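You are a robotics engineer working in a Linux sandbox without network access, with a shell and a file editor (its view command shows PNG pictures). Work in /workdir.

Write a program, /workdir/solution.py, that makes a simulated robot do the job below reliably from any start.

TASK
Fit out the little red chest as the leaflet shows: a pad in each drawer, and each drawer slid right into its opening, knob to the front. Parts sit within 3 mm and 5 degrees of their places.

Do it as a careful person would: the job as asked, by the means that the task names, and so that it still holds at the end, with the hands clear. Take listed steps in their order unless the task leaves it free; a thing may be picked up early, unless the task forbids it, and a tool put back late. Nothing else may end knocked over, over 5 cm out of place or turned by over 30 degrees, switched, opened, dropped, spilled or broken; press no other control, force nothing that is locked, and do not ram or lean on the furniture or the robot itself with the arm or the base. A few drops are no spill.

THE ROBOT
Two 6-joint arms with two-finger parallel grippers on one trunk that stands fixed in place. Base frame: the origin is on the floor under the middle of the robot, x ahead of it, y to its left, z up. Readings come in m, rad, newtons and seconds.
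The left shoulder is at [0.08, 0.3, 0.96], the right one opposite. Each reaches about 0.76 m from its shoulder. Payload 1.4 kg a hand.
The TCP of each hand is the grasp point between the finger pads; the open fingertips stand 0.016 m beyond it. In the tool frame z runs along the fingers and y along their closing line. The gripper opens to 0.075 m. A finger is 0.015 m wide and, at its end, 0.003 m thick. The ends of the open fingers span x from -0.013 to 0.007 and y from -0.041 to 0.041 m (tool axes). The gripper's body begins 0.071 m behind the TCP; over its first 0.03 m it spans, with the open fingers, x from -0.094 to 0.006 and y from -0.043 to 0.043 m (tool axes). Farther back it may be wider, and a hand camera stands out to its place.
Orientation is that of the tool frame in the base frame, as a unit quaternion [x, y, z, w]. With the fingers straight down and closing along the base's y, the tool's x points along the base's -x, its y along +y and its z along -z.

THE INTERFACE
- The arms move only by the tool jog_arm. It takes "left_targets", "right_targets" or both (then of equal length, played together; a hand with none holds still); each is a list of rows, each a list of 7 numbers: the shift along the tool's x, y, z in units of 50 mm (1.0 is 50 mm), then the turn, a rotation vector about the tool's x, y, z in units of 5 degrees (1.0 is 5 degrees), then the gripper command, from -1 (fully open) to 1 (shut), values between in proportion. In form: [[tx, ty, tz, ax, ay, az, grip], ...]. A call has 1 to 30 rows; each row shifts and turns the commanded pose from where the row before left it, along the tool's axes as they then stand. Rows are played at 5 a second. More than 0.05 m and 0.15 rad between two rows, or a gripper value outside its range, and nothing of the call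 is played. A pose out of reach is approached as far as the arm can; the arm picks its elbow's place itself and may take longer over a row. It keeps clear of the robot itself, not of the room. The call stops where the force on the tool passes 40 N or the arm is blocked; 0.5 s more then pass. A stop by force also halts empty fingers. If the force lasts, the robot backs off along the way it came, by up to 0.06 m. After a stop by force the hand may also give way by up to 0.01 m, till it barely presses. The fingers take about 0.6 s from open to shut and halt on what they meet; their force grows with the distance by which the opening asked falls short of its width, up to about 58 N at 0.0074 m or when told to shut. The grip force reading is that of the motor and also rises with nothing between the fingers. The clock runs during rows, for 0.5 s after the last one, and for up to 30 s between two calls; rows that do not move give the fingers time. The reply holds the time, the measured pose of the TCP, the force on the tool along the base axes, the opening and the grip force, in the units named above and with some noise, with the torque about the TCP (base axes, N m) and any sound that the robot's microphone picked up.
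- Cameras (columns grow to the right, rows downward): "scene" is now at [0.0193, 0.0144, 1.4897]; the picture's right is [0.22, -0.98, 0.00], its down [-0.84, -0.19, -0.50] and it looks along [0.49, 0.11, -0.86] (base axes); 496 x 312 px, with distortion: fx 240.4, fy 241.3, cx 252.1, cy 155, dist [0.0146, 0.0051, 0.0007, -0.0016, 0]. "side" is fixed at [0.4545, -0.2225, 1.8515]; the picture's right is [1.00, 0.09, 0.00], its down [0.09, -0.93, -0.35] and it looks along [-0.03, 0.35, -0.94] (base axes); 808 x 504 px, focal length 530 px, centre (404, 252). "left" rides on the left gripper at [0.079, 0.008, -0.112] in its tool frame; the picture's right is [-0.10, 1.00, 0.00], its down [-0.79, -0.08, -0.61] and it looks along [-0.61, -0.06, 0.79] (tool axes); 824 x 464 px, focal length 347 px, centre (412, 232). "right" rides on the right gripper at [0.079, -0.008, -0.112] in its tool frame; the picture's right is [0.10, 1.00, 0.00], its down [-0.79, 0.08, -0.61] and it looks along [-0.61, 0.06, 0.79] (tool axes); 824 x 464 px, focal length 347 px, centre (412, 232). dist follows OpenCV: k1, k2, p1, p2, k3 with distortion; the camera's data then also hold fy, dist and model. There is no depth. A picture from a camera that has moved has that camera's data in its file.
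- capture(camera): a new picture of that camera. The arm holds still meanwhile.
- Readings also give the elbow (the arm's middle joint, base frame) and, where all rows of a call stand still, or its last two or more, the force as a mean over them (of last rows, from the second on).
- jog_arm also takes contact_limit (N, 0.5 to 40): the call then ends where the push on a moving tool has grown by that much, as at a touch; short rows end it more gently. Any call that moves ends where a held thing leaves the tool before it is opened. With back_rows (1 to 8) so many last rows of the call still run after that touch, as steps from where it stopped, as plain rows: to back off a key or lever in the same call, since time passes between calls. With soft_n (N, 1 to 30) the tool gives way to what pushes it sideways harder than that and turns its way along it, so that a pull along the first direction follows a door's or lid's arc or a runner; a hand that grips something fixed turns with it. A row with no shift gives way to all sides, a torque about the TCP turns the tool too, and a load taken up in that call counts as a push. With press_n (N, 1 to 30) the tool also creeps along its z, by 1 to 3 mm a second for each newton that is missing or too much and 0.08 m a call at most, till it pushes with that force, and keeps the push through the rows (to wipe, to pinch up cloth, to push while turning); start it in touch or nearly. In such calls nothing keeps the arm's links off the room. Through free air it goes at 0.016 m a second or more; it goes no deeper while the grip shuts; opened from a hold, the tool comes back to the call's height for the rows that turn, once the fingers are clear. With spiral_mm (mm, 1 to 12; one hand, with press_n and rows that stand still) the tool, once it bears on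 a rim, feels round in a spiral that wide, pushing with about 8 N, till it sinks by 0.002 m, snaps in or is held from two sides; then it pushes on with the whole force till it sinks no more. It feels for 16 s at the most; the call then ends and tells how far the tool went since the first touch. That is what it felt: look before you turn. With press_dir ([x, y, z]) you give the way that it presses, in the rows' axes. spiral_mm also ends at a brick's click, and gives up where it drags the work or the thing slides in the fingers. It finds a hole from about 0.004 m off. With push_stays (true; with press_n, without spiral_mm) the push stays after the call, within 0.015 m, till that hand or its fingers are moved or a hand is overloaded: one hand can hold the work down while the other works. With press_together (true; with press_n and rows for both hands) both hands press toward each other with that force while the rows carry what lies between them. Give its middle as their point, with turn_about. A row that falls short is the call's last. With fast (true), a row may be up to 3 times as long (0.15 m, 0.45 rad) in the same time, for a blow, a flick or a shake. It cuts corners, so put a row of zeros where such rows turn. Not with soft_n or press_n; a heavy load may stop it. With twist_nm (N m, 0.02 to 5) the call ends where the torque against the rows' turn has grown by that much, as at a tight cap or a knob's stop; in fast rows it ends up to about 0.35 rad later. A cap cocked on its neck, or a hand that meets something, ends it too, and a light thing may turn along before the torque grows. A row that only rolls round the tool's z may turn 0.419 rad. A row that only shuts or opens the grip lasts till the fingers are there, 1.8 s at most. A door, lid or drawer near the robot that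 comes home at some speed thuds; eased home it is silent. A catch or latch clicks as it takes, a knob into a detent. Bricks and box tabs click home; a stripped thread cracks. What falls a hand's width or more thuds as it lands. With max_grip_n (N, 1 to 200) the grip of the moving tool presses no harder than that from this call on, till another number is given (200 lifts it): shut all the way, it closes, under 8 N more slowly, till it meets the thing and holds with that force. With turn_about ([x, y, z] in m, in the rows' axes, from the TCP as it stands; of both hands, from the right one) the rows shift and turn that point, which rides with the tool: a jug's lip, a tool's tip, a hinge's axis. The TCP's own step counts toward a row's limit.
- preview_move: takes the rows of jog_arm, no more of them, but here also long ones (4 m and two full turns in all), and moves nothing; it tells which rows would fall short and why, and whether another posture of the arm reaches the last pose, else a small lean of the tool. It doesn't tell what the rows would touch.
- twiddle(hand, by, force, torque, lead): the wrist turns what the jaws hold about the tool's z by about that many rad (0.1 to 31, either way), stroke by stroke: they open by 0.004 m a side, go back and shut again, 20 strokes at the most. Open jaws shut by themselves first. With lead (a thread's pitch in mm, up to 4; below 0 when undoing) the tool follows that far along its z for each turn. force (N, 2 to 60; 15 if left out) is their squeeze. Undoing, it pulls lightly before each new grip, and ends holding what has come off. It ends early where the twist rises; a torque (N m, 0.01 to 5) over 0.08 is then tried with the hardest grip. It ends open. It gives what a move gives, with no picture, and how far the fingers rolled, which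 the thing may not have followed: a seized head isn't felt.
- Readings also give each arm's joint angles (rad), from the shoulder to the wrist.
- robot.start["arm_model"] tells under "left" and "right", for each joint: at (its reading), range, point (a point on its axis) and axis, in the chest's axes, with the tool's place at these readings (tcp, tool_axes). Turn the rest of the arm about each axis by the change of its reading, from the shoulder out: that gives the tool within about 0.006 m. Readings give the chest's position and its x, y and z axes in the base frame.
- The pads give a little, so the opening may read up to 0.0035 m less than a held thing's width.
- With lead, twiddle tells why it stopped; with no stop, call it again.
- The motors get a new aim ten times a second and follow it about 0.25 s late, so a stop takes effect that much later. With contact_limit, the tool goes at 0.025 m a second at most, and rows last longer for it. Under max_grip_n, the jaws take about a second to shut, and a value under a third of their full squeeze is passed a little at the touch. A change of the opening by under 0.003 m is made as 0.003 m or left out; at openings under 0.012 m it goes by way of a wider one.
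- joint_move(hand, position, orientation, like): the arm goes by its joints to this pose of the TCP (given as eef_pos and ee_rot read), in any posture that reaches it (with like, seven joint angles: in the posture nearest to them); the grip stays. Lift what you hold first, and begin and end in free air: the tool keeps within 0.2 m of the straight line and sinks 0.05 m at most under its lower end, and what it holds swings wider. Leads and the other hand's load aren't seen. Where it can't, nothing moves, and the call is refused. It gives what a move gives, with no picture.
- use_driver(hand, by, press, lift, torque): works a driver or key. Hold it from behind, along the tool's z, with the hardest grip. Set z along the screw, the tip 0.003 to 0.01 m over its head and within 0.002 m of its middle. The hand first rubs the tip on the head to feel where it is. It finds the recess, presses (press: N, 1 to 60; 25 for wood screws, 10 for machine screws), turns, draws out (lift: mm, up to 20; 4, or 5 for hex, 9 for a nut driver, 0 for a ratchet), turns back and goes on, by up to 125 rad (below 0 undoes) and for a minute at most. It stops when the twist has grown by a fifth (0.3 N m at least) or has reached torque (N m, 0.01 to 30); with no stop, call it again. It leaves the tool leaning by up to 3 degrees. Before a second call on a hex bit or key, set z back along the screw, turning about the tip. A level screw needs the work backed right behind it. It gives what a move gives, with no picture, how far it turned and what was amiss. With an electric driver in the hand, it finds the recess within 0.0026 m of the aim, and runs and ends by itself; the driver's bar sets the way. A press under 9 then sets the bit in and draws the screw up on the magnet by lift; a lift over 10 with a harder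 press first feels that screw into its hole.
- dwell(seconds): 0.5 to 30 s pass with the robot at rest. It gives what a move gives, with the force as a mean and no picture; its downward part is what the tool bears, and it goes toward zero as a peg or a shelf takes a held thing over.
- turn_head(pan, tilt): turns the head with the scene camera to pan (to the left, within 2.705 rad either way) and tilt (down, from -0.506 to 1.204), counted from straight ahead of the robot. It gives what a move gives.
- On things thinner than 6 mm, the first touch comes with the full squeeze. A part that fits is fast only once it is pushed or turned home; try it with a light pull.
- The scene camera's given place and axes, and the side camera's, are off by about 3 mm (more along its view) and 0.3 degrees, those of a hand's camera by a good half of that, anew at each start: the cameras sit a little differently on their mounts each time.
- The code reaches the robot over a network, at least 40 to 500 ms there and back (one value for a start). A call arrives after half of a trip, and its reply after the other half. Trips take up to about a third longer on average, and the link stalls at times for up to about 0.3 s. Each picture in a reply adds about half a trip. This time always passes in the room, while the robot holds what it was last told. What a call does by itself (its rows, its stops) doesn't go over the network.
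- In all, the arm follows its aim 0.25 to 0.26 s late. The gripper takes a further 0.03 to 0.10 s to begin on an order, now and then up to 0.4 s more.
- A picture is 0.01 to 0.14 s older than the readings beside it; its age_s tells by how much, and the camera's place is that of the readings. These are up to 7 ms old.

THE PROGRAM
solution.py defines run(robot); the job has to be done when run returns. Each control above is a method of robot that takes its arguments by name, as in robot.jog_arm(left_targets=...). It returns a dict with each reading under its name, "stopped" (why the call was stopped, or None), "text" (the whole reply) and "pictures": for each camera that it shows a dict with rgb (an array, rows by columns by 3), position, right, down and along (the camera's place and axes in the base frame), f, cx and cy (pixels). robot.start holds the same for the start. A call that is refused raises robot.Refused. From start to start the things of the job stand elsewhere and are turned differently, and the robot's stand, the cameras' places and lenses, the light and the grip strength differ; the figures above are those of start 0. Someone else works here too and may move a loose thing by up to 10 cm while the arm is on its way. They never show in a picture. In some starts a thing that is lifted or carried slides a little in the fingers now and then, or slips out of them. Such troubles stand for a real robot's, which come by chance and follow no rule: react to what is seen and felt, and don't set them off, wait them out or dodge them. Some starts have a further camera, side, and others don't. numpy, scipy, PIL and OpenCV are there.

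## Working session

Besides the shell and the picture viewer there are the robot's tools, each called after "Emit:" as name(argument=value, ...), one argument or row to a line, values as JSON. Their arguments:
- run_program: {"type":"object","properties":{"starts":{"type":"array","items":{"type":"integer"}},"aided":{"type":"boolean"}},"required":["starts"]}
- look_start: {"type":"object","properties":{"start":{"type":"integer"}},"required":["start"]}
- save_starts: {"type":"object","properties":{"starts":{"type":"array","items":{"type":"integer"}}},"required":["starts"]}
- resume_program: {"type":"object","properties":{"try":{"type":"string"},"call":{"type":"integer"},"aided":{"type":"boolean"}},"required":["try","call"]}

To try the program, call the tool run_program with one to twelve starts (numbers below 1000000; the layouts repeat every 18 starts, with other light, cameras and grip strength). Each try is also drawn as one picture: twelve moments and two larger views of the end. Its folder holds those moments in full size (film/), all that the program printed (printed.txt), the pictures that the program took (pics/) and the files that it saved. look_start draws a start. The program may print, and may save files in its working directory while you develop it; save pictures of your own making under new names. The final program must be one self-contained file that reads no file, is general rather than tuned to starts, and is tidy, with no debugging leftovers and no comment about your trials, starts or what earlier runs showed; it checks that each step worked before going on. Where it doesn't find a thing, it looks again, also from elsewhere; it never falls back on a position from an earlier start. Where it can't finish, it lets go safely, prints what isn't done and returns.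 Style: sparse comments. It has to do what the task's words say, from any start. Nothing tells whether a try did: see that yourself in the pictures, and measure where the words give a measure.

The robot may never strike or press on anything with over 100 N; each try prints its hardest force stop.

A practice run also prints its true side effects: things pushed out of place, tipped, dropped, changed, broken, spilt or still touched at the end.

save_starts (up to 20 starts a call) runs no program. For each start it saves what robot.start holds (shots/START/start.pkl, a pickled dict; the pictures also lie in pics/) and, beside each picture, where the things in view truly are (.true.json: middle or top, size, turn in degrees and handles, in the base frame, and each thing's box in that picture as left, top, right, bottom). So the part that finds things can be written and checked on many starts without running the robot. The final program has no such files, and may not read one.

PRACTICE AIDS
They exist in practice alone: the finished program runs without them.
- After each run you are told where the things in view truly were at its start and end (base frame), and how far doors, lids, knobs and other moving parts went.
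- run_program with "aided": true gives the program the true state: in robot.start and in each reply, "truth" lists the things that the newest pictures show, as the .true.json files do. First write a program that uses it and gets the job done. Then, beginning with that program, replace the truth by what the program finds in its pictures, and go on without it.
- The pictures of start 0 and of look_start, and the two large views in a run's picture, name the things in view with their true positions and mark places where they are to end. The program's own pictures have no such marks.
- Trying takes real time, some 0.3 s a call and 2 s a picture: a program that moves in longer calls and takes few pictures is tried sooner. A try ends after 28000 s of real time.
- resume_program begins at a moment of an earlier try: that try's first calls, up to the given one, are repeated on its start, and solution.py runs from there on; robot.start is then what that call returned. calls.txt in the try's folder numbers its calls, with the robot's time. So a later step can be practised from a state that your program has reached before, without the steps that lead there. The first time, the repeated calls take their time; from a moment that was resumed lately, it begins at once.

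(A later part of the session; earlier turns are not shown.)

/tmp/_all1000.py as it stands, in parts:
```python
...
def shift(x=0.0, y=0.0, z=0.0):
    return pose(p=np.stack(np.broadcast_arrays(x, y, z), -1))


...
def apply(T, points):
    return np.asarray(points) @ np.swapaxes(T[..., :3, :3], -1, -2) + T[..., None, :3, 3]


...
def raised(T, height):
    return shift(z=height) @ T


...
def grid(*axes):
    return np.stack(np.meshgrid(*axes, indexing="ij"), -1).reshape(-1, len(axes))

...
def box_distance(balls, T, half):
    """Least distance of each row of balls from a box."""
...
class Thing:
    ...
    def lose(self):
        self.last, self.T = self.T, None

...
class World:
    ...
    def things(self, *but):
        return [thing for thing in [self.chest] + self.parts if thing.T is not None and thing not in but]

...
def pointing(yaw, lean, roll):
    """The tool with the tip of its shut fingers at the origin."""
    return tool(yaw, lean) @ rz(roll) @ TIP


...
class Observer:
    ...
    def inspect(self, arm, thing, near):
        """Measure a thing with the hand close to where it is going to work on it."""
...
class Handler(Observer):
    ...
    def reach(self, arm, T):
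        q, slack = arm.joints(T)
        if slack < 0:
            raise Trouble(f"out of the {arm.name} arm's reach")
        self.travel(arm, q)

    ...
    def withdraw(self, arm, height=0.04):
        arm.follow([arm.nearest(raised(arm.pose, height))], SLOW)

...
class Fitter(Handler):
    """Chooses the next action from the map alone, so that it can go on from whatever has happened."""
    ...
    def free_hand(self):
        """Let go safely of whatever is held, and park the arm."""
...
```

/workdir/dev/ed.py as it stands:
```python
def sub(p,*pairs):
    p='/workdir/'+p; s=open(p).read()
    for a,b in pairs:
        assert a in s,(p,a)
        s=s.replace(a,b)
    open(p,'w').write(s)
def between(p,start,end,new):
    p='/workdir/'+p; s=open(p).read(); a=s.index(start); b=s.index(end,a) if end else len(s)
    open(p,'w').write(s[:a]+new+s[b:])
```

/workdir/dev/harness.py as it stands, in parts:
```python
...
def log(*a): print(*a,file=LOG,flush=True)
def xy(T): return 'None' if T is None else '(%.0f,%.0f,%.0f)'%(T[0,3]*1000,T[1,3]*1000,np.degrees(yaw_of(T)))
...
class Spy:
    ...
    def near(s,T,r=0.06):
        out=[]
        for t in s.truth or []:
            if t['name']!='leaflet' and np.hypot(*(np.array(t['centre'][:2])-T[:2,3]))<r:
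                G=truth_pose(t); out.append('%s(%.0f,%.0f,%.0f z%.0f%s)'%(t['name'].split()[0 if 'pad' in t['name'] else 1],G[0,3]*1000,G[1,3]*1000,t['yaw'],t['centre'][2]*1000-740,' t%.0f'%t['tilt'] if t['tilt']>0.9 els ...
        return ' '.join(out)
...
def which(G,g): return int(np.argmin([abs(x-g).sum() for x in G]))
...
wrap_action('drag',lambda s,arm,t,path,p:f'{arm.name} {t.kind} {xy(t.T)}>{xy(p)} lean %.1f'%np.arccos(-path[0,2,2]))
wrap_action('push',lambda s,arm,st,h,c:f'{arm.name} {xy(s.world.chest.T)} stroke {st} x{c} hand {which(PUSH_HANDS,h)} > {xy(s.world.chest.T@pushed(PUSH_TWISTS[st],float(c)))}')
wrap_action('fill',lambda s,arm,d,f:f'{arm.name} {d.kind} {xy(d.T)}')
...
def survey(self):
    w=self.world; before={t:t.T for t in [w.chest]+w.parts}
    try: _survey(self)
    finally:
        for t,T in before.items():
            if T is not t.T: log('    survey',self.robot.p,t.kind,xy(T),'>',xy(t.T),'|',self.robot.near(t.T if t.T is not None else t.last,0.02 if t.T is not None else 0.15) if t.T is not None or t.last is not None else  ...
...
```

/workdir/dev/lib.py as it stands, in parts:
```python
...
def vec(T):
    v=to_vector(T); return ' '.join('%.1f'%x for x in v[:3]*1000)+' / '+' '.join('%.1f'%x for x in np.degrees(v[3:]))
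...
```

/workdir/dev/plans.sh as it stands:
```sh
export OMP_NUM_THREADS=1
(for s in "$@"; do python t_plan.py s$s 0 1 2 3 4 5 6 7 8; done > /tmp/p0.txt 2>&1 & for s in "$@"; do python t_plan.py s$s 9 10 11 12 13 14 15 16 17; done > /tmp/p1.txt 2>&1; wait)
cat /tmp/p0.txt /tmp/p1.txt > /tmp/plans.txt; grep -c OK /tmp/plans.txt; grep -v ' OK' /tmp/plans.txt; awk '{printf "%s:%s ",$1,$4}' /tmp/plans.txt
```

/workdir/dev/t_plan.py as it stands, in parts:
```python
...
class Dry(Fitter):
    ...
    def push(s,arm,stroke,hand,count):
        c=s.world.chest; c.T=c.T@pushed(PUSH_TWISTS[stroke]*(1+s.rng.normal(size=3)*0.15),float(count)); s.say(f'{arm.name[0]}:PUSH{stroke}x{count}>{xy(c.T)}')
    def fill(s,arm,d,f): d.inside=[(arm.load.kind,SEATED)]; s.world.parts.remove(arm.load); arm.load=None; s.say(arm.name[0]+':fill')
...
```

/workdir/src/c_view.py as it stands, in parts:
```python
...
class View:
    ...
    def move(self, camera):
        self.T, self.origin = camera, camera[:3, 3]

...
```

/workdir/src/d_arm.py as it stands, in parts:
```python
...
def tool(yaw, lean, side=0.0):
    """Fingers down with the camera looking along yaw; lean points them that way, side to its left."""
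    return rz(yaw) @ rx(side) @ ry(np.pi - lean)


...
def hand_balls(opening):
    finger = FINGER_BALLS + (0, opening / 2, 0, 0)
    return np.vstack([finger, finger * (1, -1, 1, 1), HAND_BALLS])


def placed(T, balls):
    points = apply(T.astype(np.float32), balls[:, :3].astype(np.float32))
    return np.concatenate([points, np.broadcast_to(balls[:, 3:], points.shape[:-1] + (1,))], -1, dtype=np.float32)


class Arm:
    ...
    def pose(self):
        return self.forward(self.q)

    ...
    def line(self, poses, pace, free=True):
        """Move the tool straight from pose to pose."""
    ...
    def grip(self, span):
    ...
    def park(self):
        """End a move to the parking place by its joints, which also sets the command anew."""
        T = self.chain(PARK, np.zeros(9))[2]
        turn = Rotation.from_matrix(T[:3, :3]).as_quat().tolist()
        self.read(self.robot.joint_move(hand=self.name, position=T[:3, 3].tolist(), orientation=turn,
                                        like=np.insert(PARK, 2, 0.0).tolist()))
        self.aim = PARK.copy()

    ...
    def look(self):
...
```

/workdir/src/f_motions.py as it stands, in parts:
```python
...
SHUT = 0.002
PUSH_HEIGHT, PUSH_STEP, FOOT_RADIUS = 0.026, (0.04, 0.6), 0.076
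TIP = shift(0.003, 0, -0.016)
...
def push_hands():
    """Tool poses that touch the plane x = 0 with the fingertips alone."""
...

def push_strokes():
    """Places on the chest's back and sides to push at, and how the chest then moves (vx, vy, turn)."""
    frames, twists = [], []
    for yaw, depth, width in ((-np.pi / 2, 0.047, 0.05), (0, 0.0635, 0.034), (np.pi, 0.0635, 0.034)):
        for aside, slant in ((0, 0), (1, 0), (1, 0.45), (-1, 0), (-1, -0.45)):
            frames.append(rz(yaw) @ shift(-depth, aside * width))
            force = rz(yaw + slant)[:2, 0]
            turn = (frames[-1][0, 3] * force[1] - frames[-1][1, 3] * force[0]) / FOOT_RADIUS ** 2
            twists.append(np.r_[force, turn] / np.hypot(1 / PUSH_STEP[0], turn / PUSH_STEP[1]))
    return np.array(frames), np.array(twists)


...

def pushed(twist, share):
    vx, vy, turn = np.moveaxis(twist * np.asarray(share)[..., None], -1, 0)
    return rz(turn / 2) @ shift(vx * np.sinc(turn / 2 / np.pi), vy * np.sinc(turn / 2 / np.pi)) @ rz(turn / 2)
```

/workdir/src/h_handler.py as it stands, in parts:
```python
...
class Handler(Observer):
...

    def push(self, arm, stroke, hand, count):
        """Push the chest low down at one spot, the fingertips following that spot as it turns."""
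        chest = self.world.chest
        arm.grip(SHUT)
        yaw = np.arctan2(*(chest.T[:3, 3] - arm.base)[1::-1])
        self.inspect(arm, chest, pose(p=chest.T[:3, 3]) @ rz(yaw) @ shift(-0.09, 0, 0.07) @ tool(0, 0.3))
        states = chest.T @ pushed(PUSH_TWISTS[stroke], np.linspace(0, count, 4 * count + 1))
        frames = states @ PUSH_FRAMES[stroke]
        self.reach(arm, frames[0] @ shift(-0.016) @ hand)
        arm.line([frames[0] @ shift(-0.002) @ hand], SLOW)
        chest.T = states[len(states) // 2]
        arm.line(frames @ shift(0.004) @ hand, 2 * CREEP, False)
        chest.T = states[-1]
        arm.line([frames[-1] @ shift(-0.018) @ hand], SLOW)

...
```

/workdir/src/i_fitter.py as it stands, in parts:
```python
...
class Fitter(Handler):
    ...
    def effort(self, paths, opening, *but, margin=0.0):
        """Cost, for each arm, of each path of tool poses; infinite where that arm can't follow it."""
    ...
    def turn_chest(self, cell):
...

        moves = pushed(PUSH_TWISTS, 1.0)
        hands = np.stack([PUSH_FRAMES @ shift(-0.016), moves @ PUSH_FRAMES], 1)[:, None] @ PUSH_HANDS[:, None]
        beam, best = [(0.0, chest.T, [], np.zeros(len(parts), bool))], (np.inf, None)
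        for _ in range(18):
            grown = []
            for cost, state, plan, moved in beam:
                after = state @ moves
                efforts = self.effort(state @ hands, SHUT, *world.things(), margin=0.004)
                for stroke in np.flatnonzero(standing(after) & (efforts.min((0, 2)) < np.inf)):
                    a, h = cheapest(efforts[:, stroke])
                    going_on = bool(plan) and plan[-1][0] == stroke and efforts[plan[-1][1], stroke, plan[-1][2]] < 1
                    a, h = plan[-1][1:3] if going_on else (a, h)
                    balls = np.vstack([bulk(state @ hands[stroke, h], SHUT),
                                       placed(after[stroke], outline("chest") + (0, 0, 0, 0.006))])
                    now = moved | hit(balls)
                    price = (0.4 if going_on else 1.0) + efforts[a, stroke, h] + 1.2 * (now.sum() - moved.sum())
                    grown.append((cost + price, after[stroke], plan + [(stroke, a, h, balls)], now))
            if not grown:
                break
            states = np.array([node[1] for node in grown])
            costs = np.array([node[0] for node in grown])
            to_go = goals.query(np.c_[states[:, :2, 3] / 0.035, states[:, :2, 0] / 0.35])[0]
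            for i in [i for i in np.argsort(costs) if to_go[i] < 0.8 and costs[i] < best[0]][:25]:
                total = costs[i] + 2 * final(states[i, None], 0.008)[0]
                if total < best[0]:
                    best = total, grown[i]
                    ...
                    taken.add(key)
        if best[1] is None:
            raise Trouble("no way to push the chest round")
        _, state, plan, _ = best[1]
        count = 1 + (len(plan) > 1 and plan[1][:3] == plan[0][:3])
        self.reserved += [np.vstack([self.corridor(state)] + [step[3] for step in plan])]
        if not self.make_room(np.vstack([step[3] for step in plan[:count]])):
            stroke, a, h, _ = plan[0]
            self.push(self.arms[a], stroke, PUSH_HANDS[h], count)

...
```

```bash
cd /workdir/dev; cut -c1-420 /tmp/plans.txt; cat layouts.py; cat t_dbg.py
```

```text
0 OK 9s 19 l:black>(23,16,-179) r:fill l:PUSH4x1>(40,10,139) r:pink>(63,-22,-118) r:DRAG black>(53,2,-11) r:black>(45,-8,-131) l:PUSH13x2>(46,7,169) r:teal>(31,19,-28) l:slide l:fill l:slide l:DRAG cream>(64,3,-67) r:fill r:pink>(53,-10,-118) l:slide l:cream>(40,43,-153) l:fill l:purple>(27,27,-18) l:slide
1 FAIL 3s 4 r:fill !no way to push the chest round !no way to push the chest round !no way to push the chest round
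2 OK 2s 11 r:fill r:pink>(41,-14,-126) r:slide l:fill l:yellow>(38,16,-20) r:slide r:fill r:slide l:fill l:purple>(33,23,1) r:slide
3 OK 6s 18 r:fill l:PUSH7x1>(43,8,44) l:PUSH10x1>(40,5,44) l:PUSH1x1>(42,3,29) r:cream>(40,-22,68) r:teal>(34,-35,175) r:slide l:yellow>(62,8,-117) l:fill l:PUSH2x1>(45,1,10) l:yellow>(49,15,-65) r:slide r:fill r:slide l:cream>(58,12,57) l:fill l:purple>(47,17,-46) r:slide
4 OK 5s 16 r:fill r:DRAG teal>(23,-17,36) l:PUSH2x2>(52,0,19) l:PUSH1x2>(53,-7,-11) r:cream>(34,-24,-18) r:slide l:DRAG black>(60,4,-157) l:fill l:yellow>(49,12,-75) r:slide r:fill r:slide l:DRAG cream>(62,9,-119) l:fill l:purple>(45,8,-22) r:slide
5 OK 13s 25 r:fill l:DRAG purple>(62,23,-152) r:DRAG black>(59,-8,-108) r:DRAG black>(55,-6,-115) r:DRAG black>(50,-5,-117) l:PUSH11x1>(42,3,58) r:cream>(55,-21,-22) r:DRAG black>(48,-10,-114) r:DRAG cream>(59,-4,-153) l:PUSH11x1>(39,0,48) r:black>(45,-29,-119) l:PUSH2x2>(44,-5,5) r:teal>(30,-26,-23) r:slide r:black>(31,-29,-146) l:fill l:yellow>(51,13,-61) r:slide r:fill l:pink>(30,-19,-146) r:slide l:cream>(55,5,-1
6 FAIL 4s 6 r:fill l:black>(37,5,-38) r:PUSH3x1>(54,11,173) !no way to push the chest round !no way to push the chest round !no way to push the chest round
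7 OK 5s 15 r:fill r:PUSH8x2>(48,0,117) l:PUSH14x2>(50,-4,149) l:PUSH14x1>(52,-7,167) r:PUSH3x1>(52,-3,-174) r:teal>(37,-4,-112) l:slide l:fill l:yellow>(34,5,-169) l:slide r:fill l:slide l:fill l:purple>(34,24,-18) l:slide
8 OK 5s 13 r:fill r:pink>(48,-32,-171) r:teal>(37,-46,-35) r:slide r:fill r:yellow>(31,0,45) r:slide r:fill r:slide l:cream>(45,10,-29) l:fill l:purple>(31,9,-35) r:slide
9 OK 6s 15 r:fill r:PUSH6x2>(46,-19,32) r:PUSH6x1>(50,-17,21) r:black>(35,-25,-142) r:PUSH7x2>(56,-14,-14) r:slide r:fill r:yellow>(38,-10,-78) r:slide r:fill r:slide r:purple>(38,0,12) l:cream>(56,1,-110) l:fill r:slide
10 OK 6s 16 r:fill l:DRAG yellow>(26,-8,-6) l:PUSH13x2>(48,-15,85) r:PUSH7x2>(48,-8,42) r:PUSH7x1>(50,-5,24) r:teal>(30,-39,-168) r:slide l:fill l:PUSH7x1>(52,-3,6) r:slide r:fill r:pink>(31,-25,-149) r:slide l:fill l:purple>(30,8,0) r:slide
11 OK 3s 11 r:fill r:cream>(51,-21,-81) r:slide l:fill l:yellow>(31,10,-31) r:slide r:fill l:pink>(34,-11,-128) r:slide l:fill r:slide
12 OK 5s 17 r:fill l:DRAG purple>(60,17,-162) l:DRAG cream>(63,4,-118) l:PUSH9x1>(41,0,-27) r:cream>(38,-25,78) r:teal>(48,-25,-3) r:slide r:black>(27,-25,-177) l:fill l:yellow>(48,16,-65) r:slide r:fill r:pink>(48,-17,-3) r:slide l:fill l:purple>(52,17,-66) r:slide
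13 OK 2s 10 r:fill l:yellow>(61,26,-87) r:slide l:fill l:slide r:fill l:slide l:fill l:purple>(45,26,-179) l:slide
14 OK 1s 10 r:fill r:cream>(54,-32,-65) r:slide l:fill r:slide r:fill r:pink>(33,-11,2) r:slide l:fill r:slide
15 OK 3s 12 r:fill l:black>(41,-1,-136) r:teal>(37,-25,-145) l:slide l:fill l:purple>(37,30,-64) l:slide r:fill r:pink>(38,-12,-119) l:slide l:fill l:slide
16 OK 6s 13 r:fill r:slide l:fill l:yellow>(41,13,-53) r:slide r:cream>(48,-19,9) r:fill r:pink>(31,-11,9) r:slide l:cream>(48,23,-32) l:fill l:purple>(31,20,-3) r:slide
17 OK 5s 15 r:fill r:DRAG black>(52,-12,-73) r:yellow>(48,-3,-51) r:PUSH14x2>(38,-19,-48) l:DRAG yellow>(56,2,-51) r:DRAG black>(56,-21,-66) r:PUSH14x2>(35,-14,-10) r:slide r:fill r:slide r:fill r:slide r:cream>(55,-6,-91) r:fill r:slide
from lib import *
K=pickle.load(open('kinds.pkl','rb'))
S=400
def px(p): return np.round(np.stack([(0.62-p[...,1])*S,(0.95-p[...,0])*S],-1)).astype(np.int32)
ims=[]
for s in range(18):
    im=np.full((int(0.9*S),int(1.24*S),3),150,np.uint8)
    for y in (0.3,-0.3):
        for r in (0.51,0.63): cv2.circle(im,tuple(px(np.array([0.06,y])).tolist()),int(r*S),(110,110,110),1)
    cv2.rectangle(im,tuple(px(np.array([0.16,0.45])).tolist()),tuple(px(np.array([0.0,-0.45])).tolist()),(60,60,60),-1)
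    seen={}
    for f in sorted(glob.glob(f'../runs/00[67]_start{s}/shot*.pkl'))+[f'../shots/{s}/start.pkl']:
        d=pickle.load(open(f,'rb'))
        for t in d.get('truth') or []:
            if t['name'] not in ('card drawer','ring pad','brooch pad','drawer chest case'): seen[(t['name'],tuple(t['centre']))]=t
    for t in seen.values():
        T=on_table(*t['centre'][:2],np.radians(t['yaw'])); w,dd=np.array(t['size'][:2])/2
        cv2.polylines(im,[px(apply(T,[[-w,-dd,0],[w,-dd,0],[w,dd,0],[-w,dd,0]]))],True,(255,255,255) if t['name']=='leaflet' else (0,90,160),1)
    for k,T in K[s]:
        w,dd=SHAPES[k].half; c=tuple((np.array(COLOURS.get(k,COLOURS['red'])[0])[::-1]*140).clip(0,255).tolist())
        cv2.fillConvexPoly(im,px(apply(T,[[-w,-dd,0],[w,-dd,0],[w,dd,0],[-w,dd,0]])),c)
        if k in DRAWERS: cv2.circle(im,tuple(px(apply(T,[0,-0.055,0])[0]).tolist()),3,(0,120,200),-1)
        if k=='chest': cv2.polylines(im,[px(apply(T,[[-w,-dd,0],[-w,-dd-.13,0],[w,-dd-.13,0],[w,-dd,0]]))],False,(0,0,200),1)
    cv2.putText(im,str(s),(5,20),0,0.7,(0,0,0),2); im[-1]=0; im[:,-1]=0; ims.append(im)
ims+= [ims[0]*0]*2
cv2.imwrite('a.png',np.vstack([np.hstack(ims[i:i+4]) for i in range(0,20,4)]))
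from t_plan import *
def setup(n):
    f=Dry(Rob(n)); f.acts=[]; f.frames=[]; f.rng=np.random.default_rng(0); w=f.world; f.survey(); f.front_known=True
    for t in w.things():
        k,G=min([x for x in K[n] if x[0]==t.kind],key=lambda x:gap(x[1],t.T)[0]); t.T=facing(t.T,G)
    return f,w
if __name__=='__main__':
  ims=[]
  for n,sel in ((0,lambda w:max((p for p in w.parts if p.kind=='black'),key=lambda p:p.T[0,3])),(4,lambda w:w.drawers[0]),(10,lambda w:w.drawers[1])):
    f,w=setup(n); t=sel(w); print(n,xy(t.T))
    print(f.grasping(t,t.T[None])[:,0])
    d,hands,drags,swept=f.dragging(t); print('drags',drags.min((1,2)),(drags<np.inf).sum())
    for arm in f.arms:
        q,sl=arm.joints(t.T@hands); b=arm.balls(q,SHUT); print(arm.name,'slack',sl,'\n room',w.room(b)*1000,'\n head',w.headroom(b)*1000)
        q,sl=arm.joints(raised(t.T@hands,.045)); print(' up slack',sl)
    print('berths',np.sort(f.berths(t,d))[:5])
  for n in range(18):
    f,w=setup(n); im=np.clip(w.ground*4000,0,255).astype(np.uint8); im=cv2.cvtColor(cv2.resize(im,None,fx=3,fy=3,interpolation=0),cv2.COLOR_GRAY2BGR)
    for k,T in w.items(): cv2.polylines(im,[cv2.convexHull(((corners(k,T)[:,:2]-GROUND[0])/STEP*3+1.5)[:,::-1].astype(np.int32))],True,(0,0,255))
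    ims.append(im[::-1,::-1])
  cv2.imwrite('a.png',np.vstack([np.hstack(ims[i:i+3]) for i in range(0,18,3)]))
```

```bash
cd /workdir/dev; python layouts.py; python - <<'E'
import cv2
a=cv2.imread('a.png'); cv2.imwrite('a.png',cv2.resize(a,None,fx=0.8,fy=0.8,interpolation=cv2.INTER_AREA))
E
```

```text
(no output)
```

View /workdir/dev/a.png

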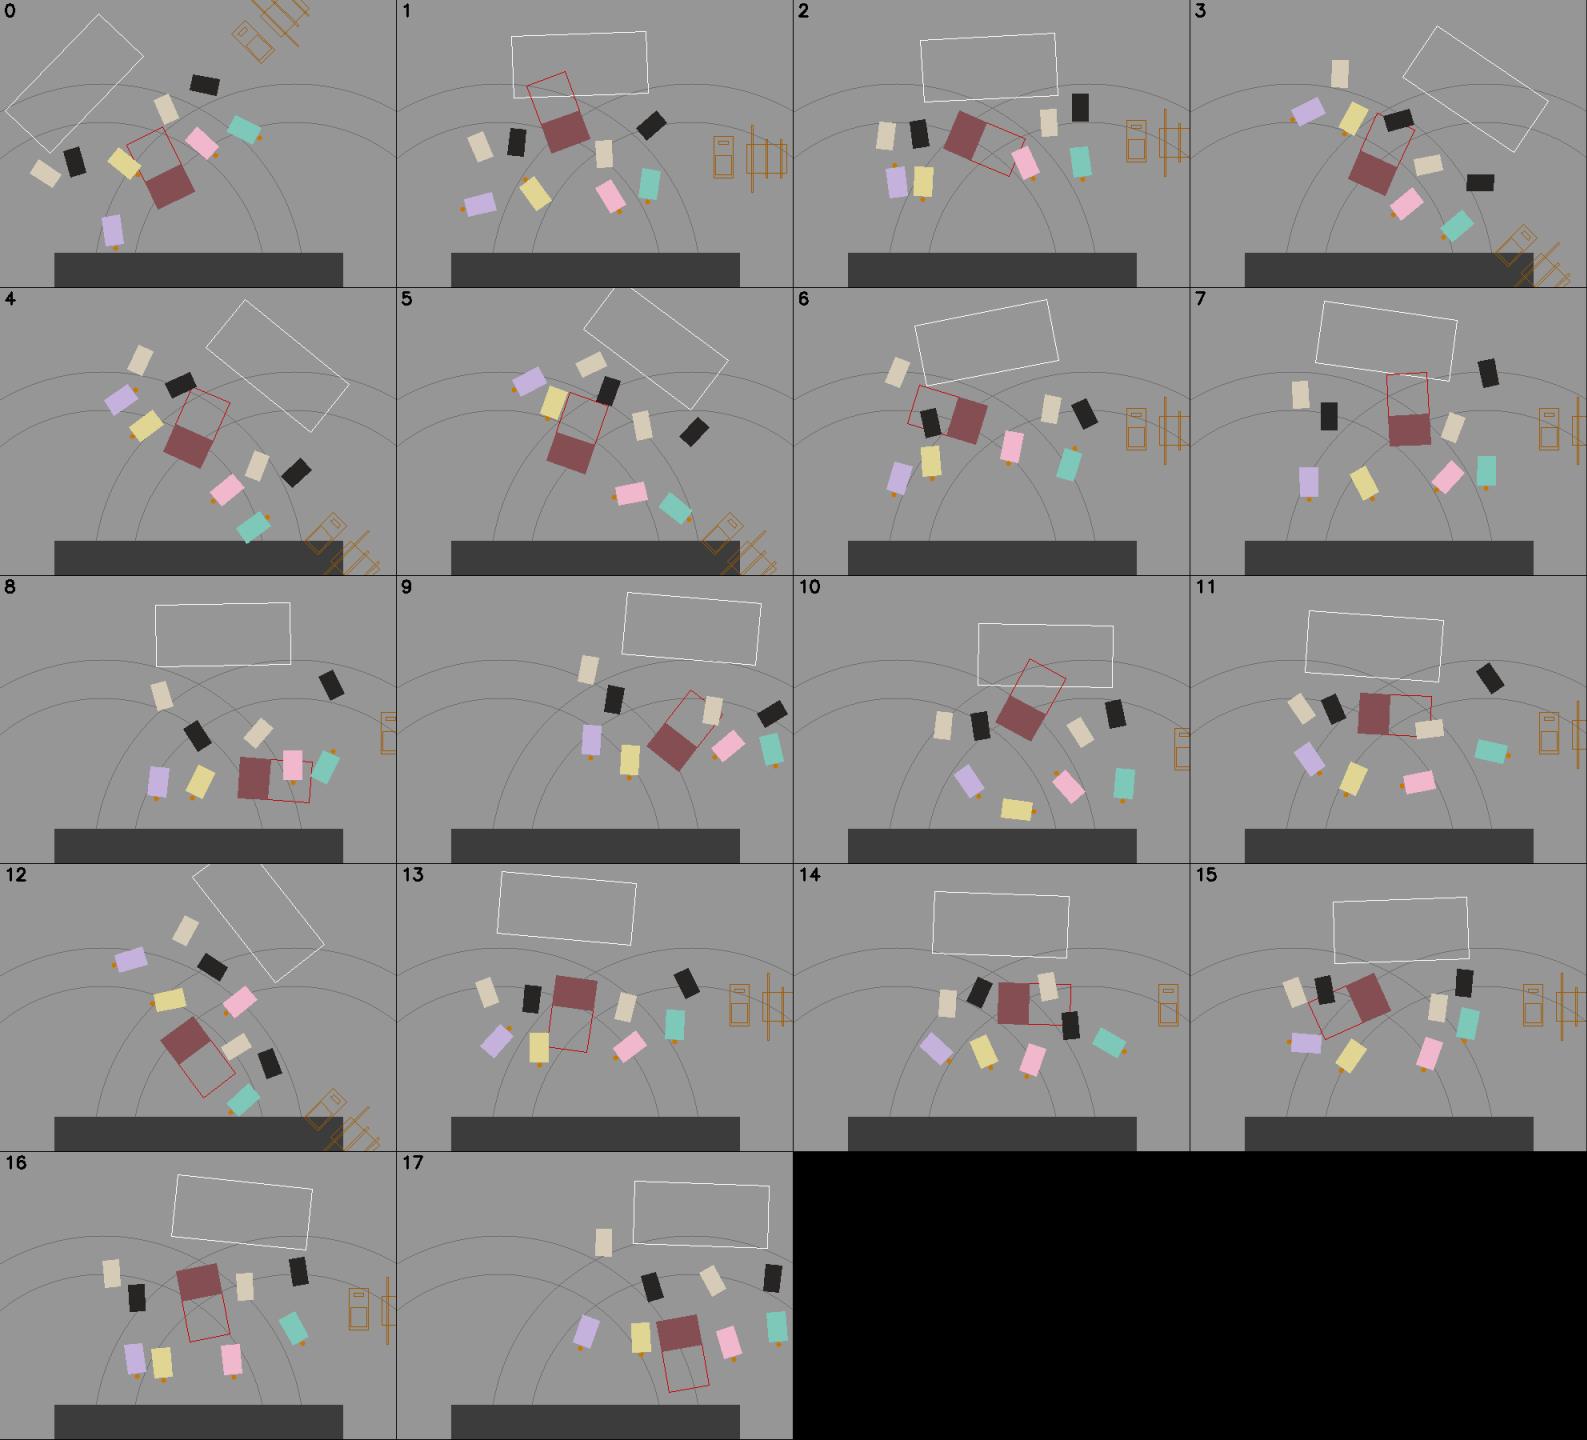

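```bash
cd /workdir; cat > dev/x_pull.py <<'E'
from harness import *
def run(robot):
    spy=Spy(robot); f=Fitter(spy); w=f.world; c=w.chest
    for arm in f.arms: f.park(arm)
    f.survey()
    def true(): return spy.near(c.T,0.15)
    for mode,depth in (('top',0.006),('top',0.014),('hook',0.0),('hook',0.0)):
      try:
        arm=min(f.arms,key=lambda a:np.linalg.norm(a.base-c.T[:3,3])); arm.grip(SHUT)
        yaw=np.arctan2(*(c.T[:3,3]-arm.base)[1::-1])
        f.inspect(arm,c,pose(p=c.T[:3,3])@rz(yaw)@shift(-0.09,0,0.07)@tool(0,0.3))
        faces=[(c.T@rz(k*np.pi/2),(0.0635,0.047)[k%2]) for k in range(4)]
        F,d=max(faces,key=lambda x:x[0][:2,0]@(np.cos(yaw),np.sin(yaw)))
        log(mode,depth,arm.name,xy(c.T),'before',true())
        if mode=='top':
            start=F@shift(d-0.015,0,0.092)@pointing(0,0.6,0); move=pose(p=-0.055*F[:3,0])
            f.reach(arm,raised(start,0.035)); arm.line([raised(start,0.01)],SLOW); arm.line([raised(start,-depth)],CREEP,False)
            log('  down',vec(inv(F)@arm.pose@inv(TIP)),spy.last[arm.name+'_force'])
            arm.line([move@raised(start,-depth)],2*CREEP,False)
        else:
            start=F@shift(d+0.022,0,0.091-0.016)@pointing(0,0.6,0); move=pose(p=-0.055*F[:3,0])
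            f.reach(arm,raised(start,0.05)); arm.line([start],SLOW)
            log('  down',vec(inv(F)@arm.pose@inv(TIP)),spy.last[arm.name+'_force'])
            arm.line([move@start],2*CREEP,False)
        log('  end',vec(inv(F)@arm.pose@inv(TIP)),spy.last[arm.name+'_force'])
        arm.look(); log('  during',true())
        arm.line([pose(p=0.01*F[:3,0])@raised(arm.pose,0.025)],CREEP,False); f.withdraw(arm,0.05)
      except Trouble as e: log('!!',e)
      c.lose(); f.free_hand(); f.survey()
E
cat > solution.py <<'E'
import sys
sys.path.insert(0,'/workdir/dev')
from x_pull import run
E
```

```text
(no output)
```

Emit:
run_program(
  starts=[1,7],
  aided=true,
)

```text
start 1: the program ran to its end; ended at 179 s after 72 calls; force stops 0; side effects: none; picture: runs/019_start1/film.png
truly, at the start (base frame, m): drawer chest case middle [0.539, 0.094, 0.785], turned 110.0 degrees; card drawer middle [0.368, -0.168, 0.755], turned -98.0 degrees; brooch pad middle [0.507, 0.246, 0.751], turned -96.0 degrees; card drawer middle [0.352, 0.192, 0.755], turned 126.0 degrees; brooch pad middle [0.559, -0.175, 0.751], turned 41.0 degrees; card drawer middle [0.331, -0.051, 0.755], turned -59.0 degrees; ring pad middle [0.492, 0.36, 0.751], turned -67.0 degrees; card drawer middle [0.31, 0.368, 0.755], turned -166.0 degrees; ring pad middle [0.471, -0.027, 0.751], turned -87.0 degrees; movement cover middle [0.435, -0.4, 0.756], turned 0.0 degrees
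truly, at the end (base frame, m): drawer chest case middle [0.502, 0.114, 0.785], turned 110.0 degrees; card drawer middle [0.368, -0.168, 0.755], turned -98.0 degrees; brooch pad middle [0.507, 0.246, 0.751], turned -96.0 degrees; card drawer middle [0.352, 0.192, 0.755], turned 126.0 degrees; brooch pad middle [0.559, -0.175, 0.751], turned 41.0 degrees; card drawer middle [0.331, -0.051, 0.755], turned -59.0 degrees; ring pad middle [0.492, 0.36, 0.751], turned -67.0 degrees; card drawer middle [0.31, 0.368, 0.755], turned -166.0 degrees; ring pad middle [0.471, -0.027, 0.751], turned -87.0 degrees; movement cover middle [0.435, -0.4, 0.756], turned 0.0 degrees; long divider middle [0.455, -0.49, 0.761], turned 0.0 degrees; short divider middle [0.455, -0.535, 0.761], turned 0.0 degrees; short divider middle [0.455, -0.58, 0.761], turned 0.0 degrees; divider rack middle [0.455, -0.535, 0.748], turned -90.0 degrees; parts rest middle [0.46, -0.4, 0.747], turned 0.0 degrees; wing knob middle [0.505, -0.4, 0.759], turned -90.0 degrees

start 7: the program ran to its end; ended at 189 s after 69 calls; force stops 0; side effects: none; picture: runs/019_start7/film.png
truly, at the start (base frame, m): drawer chest case middle [0.507, -0.064, 0.785], turned 93.0 degrees; card drawer middle [0.372, -0.304, 0.755], turned -91.0 degrees; brooch pad middle [0.55, 0.188, 0.751], turned -90.0 degrees; card drawer middle [0.335, 0.074, 0.755], turned -62.0 degrees; brooch pad middle [0.685, -0.311, 0.751], turned -78.0 degrees; card drawer middle [0.354, -0.179, 0.755], turned -133.0 degrees; ring pad middle [0.617, 0.277, 0.751], turned -87.0 degrees; card drawer middle [0.337, 0.25, 0.755], turned -89.0 degrees; ring pad middle [0.516, -0.199, 0.751], turned 69.0 degrees
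truly, at the end (base frame, m): drawer chest case middle [0.453, -0.064, 0.785], turned 93.0 degrees; card drawer middle [0.372, -0.304, 0.755], turned -91.0 degrees; brooch pad middle [0.55, 0.188, 0.751], turned -90.0 degrees; card drawer middle [0.335, 0.074, 0.755], turned -62.0 degrees; brooch pad middle [0.685, -0.311, 0.751], turned -78.0 degrees; card drawer middle [0.354, -0.179, 0.755], turned -133.0 degrees; ring pad middle [0.617, 0.277, 0.751], turned -87.0 degrees; card drawer middle [0.337, 0.25, 0.755], turned -89.0 degrees; ring pad middle [0.516, -0.199, 0.751], turned 69.0 degrees; movement cover middle [0.485, -0.5, 0.756], turned 0.0 degrees; long divider middle [0.505, -0.59, 0.761], turned 0.0 degrees; parts rest middle [0.51, -0.5, 0.747], turned 0.0 degrees; short divider middle [0.505, -0.635, 0.761], turned 0.0 degrees
```

```bash
cd /workdir; for s in 1 7; do grep -vE "survey 6 |^      fit" runs/019_start$s/log.txt | sed -E 's/ (card|brooch|ring|drawer)\([^)]*\)//g' | cut -c1-150; done
```

```text
    measure 9 chest [0.63 0.63 0.05 0.63 0.63] (541,96,110) > (541,97,109) | chest(539,94,110 z45)
top 0.006 left (541,97,109) before chest(539,94,110 z45)
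  down 32.5 -0.1 94.2 / -0.3 145.2 -0.6 [-0.8, -0.2, 4.1]
  end -13.9 -1.5 96.1 / -1.3 143.1 -1.0 [5.0, -2.6, 0.5]
  during chest(538,94,110 z46 t1)
    survey 22 chest None > (541,96,110) | chest(539,94,110 z45)
    measure 25 chest [0.63 0.63 0.09 0.63 0.63] (541,96,110) > (541,96,109) | chest(539,94,110 z45)
top 0.014 left (541,96,109) before chest(539,94,110 z45)
      play 29 12  lag [ -7.  -0. -26.] at [565. 106. 846.] q3 1.21
  down 37.9 0.6 94.5 / -0.6 144.0 0.2 [-1.4, 0.1, 6.3]
      play 30 21  lag [-18.  -4. -13.] at [527.  89. 848.] q3 1.46
  end -2.7 -2.9 97.6 / -2.5 141.1 -1.4 [4.9, -1.1, 2.1]
  during chest(536,93,110 z48 t3)
    survey 38 chest None > (541,96,110) | chest(539,94,110 z45)
    measure 41 chest [0.63 0.63 0.33 0.63 0.63] (541,96,110) > (541,96,110) | chest(539,94,110 z45)
hook 0.0 left (541,96,110) before chest(539,94,110 z45)
  down 69.3 0.2 75.6 / -0.2 145.5 0.0 [-6.6, 2.7, 1.2]
  end 30.9 -2.4 89.0 / -2.0 141.8 -1.3 [9.8, -3.1, 0.2]
  during chest(512,84,111 z45)
    survey 54 chest None > (514,86,111) | chest(512,84,111 z45)
    measure 57 chest [0.76 0.76 0.37] (514,86,111) > (514,86,111) | chest(512,84,111 z45)
hook 0.0 left (514,86,111) before chest(512,84,111 z45)
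  down 86.4 -0.1 77.2 / 0.2 145.3 0.0 [4.7, -1.5, 2.7]
  end 44.9 3.2 89.6 / 1.9 142.1 1.2 [7.5, -3.2, 2.0]
  during chest(502,114,111 z45)
    survey 72 chest None > (505,116,110) | chest(502,114,110 z45)
    measure 9 chest [0.79 0.79 0.23] (509,-61,93) > (510,-61,93) | chest(507,-64,93 z45)
top 0.006 right (510,-61,93) before chest(507,-64,93 z45)
  down 38.3 0.6 99.1 / 0.5 143.8 0.7 [-0.4, 0.4, 4.6]
  end -8.6 5.1 100.3 / 0.8 141.9 1.0 [3.6, 1.8, 1.2]
  during chest(507,-64,93 z45)
    survey 22 chest None > (509,-62,93) | chest(507,-64,93 z45)
    measure 25 chest [0.8  0.8  0.08] (509,-62,93) > (510,-61,93) | chest(507,-64,93 z45)
top 0.014 right (510,-61,93) before chest(507,-64,93 z45)
      play 29 15  lag [-12.  -4. -26.] at [541. -57. 849.] q3 1.38
  down 43.0 3.1 98.0 / 0.3 142.6 0.9 [0.5, 0.1, 4.6]
      play 30 21  lag [-16.  -4. -13.] at [493. -58. 850.] q3 1.69
  end -4.4 3.9 99.2 / 1.3 140.7 1.6 [7.4, 3.4, 1.8]
  during chest(507,-64,93 z45)
    survey 38 chest None > (509,-61,93) | chest(507,-64,93 z45)
    measure 41 chest [0.81 0.81 0.57] (509,-61,93) > (509,-61,93) | chest(507,-64,93 z45)
hook 0.0 right (509,-61,93) before chest(507,-64,93 z45)
  down 69.8 -0.8 77.4 / -0.2 145.1 0.1 [-0.4, -0.1, 1.4]
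  end 32.2 4.0 93.2 / 1.2 141.3 1.2 [3.5, 1.5, 0.4]
  during chest(481,-64,93 z45)
    survey 54 chest None > (484,-61,93) | chest(481,-64,93 z45)
    measure 57 chest [0.79 0.79 0.4 ] (484,-61,93) > (483,-61,93) | chest(481,-64,93 z45)
hook 0.0 right (483,-61,93) before chest(481,-64,93 z45)
  down 69.6 0.3 74.8 / 0.3 145.5 0.1 [-3.0, -2.3, 2.7]
  end 31.9 2.2 90.7 / 1.7 141.4 1.3 [7.6, 3.7, 0.3]
  during chest(453,-64,93 z45)
    survey 69 chest None > (456,-61,93) | chest(453,-64,93 z45)
```

```bash
cd /workdir/dev
python - <<'E'
from ed import *
between('src/f_motions.py','def push_strokes','def pushed','''def hook_hands():
    """Tool poses that reach over the chest and touch the top edge of the plane x = 0 from beyond it."""
    turns = pointing(*grid(np.pi + np.array((0, 0.4, -0.4, 0.8, -0.8)), (0.55, 0.68), [0]).T)
    return shift(-0.021 * turns[:, 0, 2] / turns[:, 2, 2] - 0.005 * abs(turns[:, 0, 1]), 0, 0.07) @ turns


def push_strokes():
    """Places on the chest's faces to push at, how it then moves (vx, vy, turn), and the cost with each hand."""
    frames, twists, costs = [], [], []
    for face in range(4):
        yaw, (depth, width) = face * np.pi / 2, np.roll(SHAPES["chest"].half, face)
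        front = face == 1
        for aside, slant in ((0, 0), (1, 0), (1, 0.45), (-1, 0), (-1, -0.45))[:1 if front else 5]:
            frames.append(rz(yaw) @ shift(-depth, aside * (width - 0.013)))
            force = rz(yaw + slant)[:2, 0]
            turn = (frames[-1][0, 3] * force[1] - frames[-1][1, 3] * force[0]) / FOOT_RADIUS ** 2
            twists.append(np.r_[force, turn] / np.hypot(1 / PUSH_STEP[0], turn / PUSH_STEP[1]))
            costs.append(np.where(HOOKED, np.inf if aside else 0.2, np.inf if front else 0.0))
    return np.array(frames), np.array(twists), np.array(costs)


PUSH_HANDS = np.concatenate([push_hands(), hook_hands()])
HOOKED = PUSH_HANDS[:, 2, 3] > 0.06
PUSH_FRAMES, PUSH_TWISTS, PUSH_COSTS = push_strokes()


''')
sub('src/h_handler.py',('''        """Push the chest low down at one spot, the fingertips following that spot as it turns."""
        chest = self.world.chest
''','''        """Push the chest at one spot, the fingers following that spot as it turns."""
        chest, hand, lag = self.world.chest, PUSH_HANDS[style], 0.014 if HOOKED[style] else 0.004
'''),('def push(self, arm, stroke, hand, count)','def push(self, arm, stroke, style, count)'),('frames @ shift(0.004) @ hand','frames @ shift(lag) @ hand'))
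sub('src/i_fitter.py',('self.effort(state @ hands, SHUT, *world.things(), margin=0.004)','PUSH_COSTS + self.effort(state @ hands, SHUT, *world.things(), margin=0.004)'),('stroke, PUSH_HANDS[h], count','stroke, h, count'))
sub('dev/harness.py',("hand {which(PUSH_HANDS,h)}","hand {h}{\"H\" if HOOKED[h] else \"\"}"))
sub('dev/t_plan.py',("PUSH{stroke}x{count}","PUSH{stroke}{\"H\" if HOOKED[hand] else \"\"}x{count}"))
E
python - <<'E'
from lib import *
print(len(PUSH_HANDS)); print(apply(PUSH_HANDS[HOOKED]@inv(TIP),[0,0,0])[:,0]*1000)
for h in PUSH_HANDS[HOOKED]:
    b=placed(h,hand_balls(SHUT)); print('%.1f'%(1000*box_distance(b,shift(0.0635,0,0.0455),np.array([0.0635,0.047,0.0455]))),'%.1f'%(1000*box_distance(b[-3:],shift(0.0635,0,0.0455),np.array([0.0635,0.047,0.0455]))),end=' | ')
E
time bash plans.sh 0; grep -E "^(1|6|7|17) " /tmp/plans.txt | cut -c1-400
```

```text
34
[[-12.88   0.    70.  ]
 [-16.98   0.    70.  ]
 [-13.81   0.    70.  ]
 [-17.59   0.    70.  ]
 [-13.81   0.    70.  ]
 [-17.59   0.    70.  ]
 [-12.56   0.    70.  ]
 [-15.42   0.    70.  ]
 [-12.56   0.    70.  ]
 [-15.42   0.    70.  ]]
-1.0 24.4 | -1.0 6.0 | -1.0 25.0 | -1.0 7.6 | -1.0 25.0 | -1.0 7.6 | -1.0 40.0 | -1.0 40.0 | -1.0 40.0 | -1.0 40.0 | 18
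0:18 1:16 2:11 3:18 4:16 5:25 6:15 7:15 8:13 9:14 10:15 11:11 12:17 13:10 14:10 15:12 16:13 17:15 1 OK 7s 16 r:fill l:PUSH0Hx1>(52,13,109) l:PUSH10x2>(53,7,150) r:PUSH14x1>(54,11,169) l:PUSH0Hx1>(50,12,169) l:black>(35,6,-106) r:teal>(35,-19,-156) l:slide l:fill r:yellow>(33,16,164) l:slide r:fill l:pink>(34,-4,-156) l:slide l:fill l:slide
6 OK 5s 15 r:fill l:PUSH5Hx1>(51,2,163) l:PUSH9x1>(55,2,178) l:PUSH10x1>(58,0,-161) l:black>(40,6,-153) r:teal>(34,-22,-176) l:slide l:fill l:slide r:fill l:slide l:cream>(60,29,-112) l:fill l:purple>(37,27,-129) l:slide
7 OK 5s 15 r:fill r:PUSH3x2>(48,0,117) l:PUSH10x2>(50,-4,149) l:PUSH10x1>(52,-7,167) r:PUSH14x1>(52,-3,-174) r:teal>(37,-7,-110) l:slide l:fill l:yellow>(34,6,175) l:slide r:fill l:slide l:fill l:purple>(34,23,177) l:slide
17 OK 6s 15 r:fill r:DRAG black>(52,-12,-73) r:yellow>(48,-4,-66) r:PUSH10x2>(38,-19,-48) r:DRAG black>(56,-21,-66) r:PUSH10x2>(35,-13,-14) r:slide r:fill r:DRAG yellow>(53,-16,-66) r:slide r:fill r:slide r:cream>(55,-7,-39) r:fill r:slide
real	1m42.248s
user	2m59.697s
sys	0m2.207s
```

```bash
cd /workdir/dev; python - <<'E'
from ed import *
sub('src/i_fitter.py',('''                    price = (0.4 if going_on else 1.0) + efforts[a, stroke, h] + 1.2 * (now.sum() - moved.sum())
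''','''                    price = (0.4 if going_on else 1.0) + efforts[a, stroke, h] + 1.2 * (now.sum() - moved.sum())
                    price += 15 * max(min(np.hypot(*(after[stroke, :3, 3] - arm.base)[:2]) for arm in self.arms) - 0.5, 0)
'''))
E
time bash plans.sh 0 1 2; grep -E "^(1|6|7) " /tmp/plans.txt | cut -c1-300 | head -3; cat > ../solution.py <<'E'
import sys
sys.path.insert(0,'/workdir/dev')
from harness import run
E
```

```text
53
6 FAIL 2s 6 [black jolted (63,-29,-61)] r:fill r:PUSH15x1>(55,10,-177) !no way to handle the black part !no way to handle the black part !no way to handle the black part
0:18 1:15 2:11 3:18 4:16 5:25 6:16 7:16 8:13 0:21 1:18 2:12 3:20 4:19 5:21 6:13 7:16 8:15 0:21 1:18 2:12 3:19 4:16 5:20 6:6 7:15 8:14 9:15 10:15 11:11 12:17 13:10 14:10 15:12 16:13 17:15 9:17 10:19 11:12 12:18 13:12 14:11 15:11 16:13 17:14 9:17 10:19 11:12 12:18 13:12 14:11 15:13 16:14 17:17 1 OK 7s 15 r:fill r:cream>(56,-7,-49) l:PUSH5Hx2>(45,6,109) l:PUSH10x2>(46,0,150) r:PUSH15x1>(48,3,172) r:teal>(37,-15,-150) l:slide l:fill r:yellow>(31,17,-172) l:slide r:fill l:pink>(34,-5,-153) l:slide l:fill l:slide
6 OK 6s 16 r:fill r:PUSH15x1>(55,10,175) l:DRAG black>(52,23,-75) l:PUSH5Hx1>(55,6,175) l:PUSH10x1>(58,5,-163) l:black>(42,6,-76) r:teal>(37,-18,-174) l:slide l:fill l:slide r:fill l:slide l:cream>(62,31,-97) l:fill l:purple>(34,27,-17) l:slide
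7 OK 6s 16 r:fill r:PUSH5Hx1>(46,-6,92) r:PUSH2x2>(45,0,60) l:PUSH7x1>(43,-3,48) r:PUSH2x1>(44,0,28) r:cream>(51,-26,98) r:slide l:fill l:PUSH13x1>(46,-2,7) l:yellow>(37,8,-61) r:slide r:fill r:slide l:fill l:purple>(38,23,-23) r:slide
real	5m12.892s
user	9m16.561s
sys	0m8.439s
```

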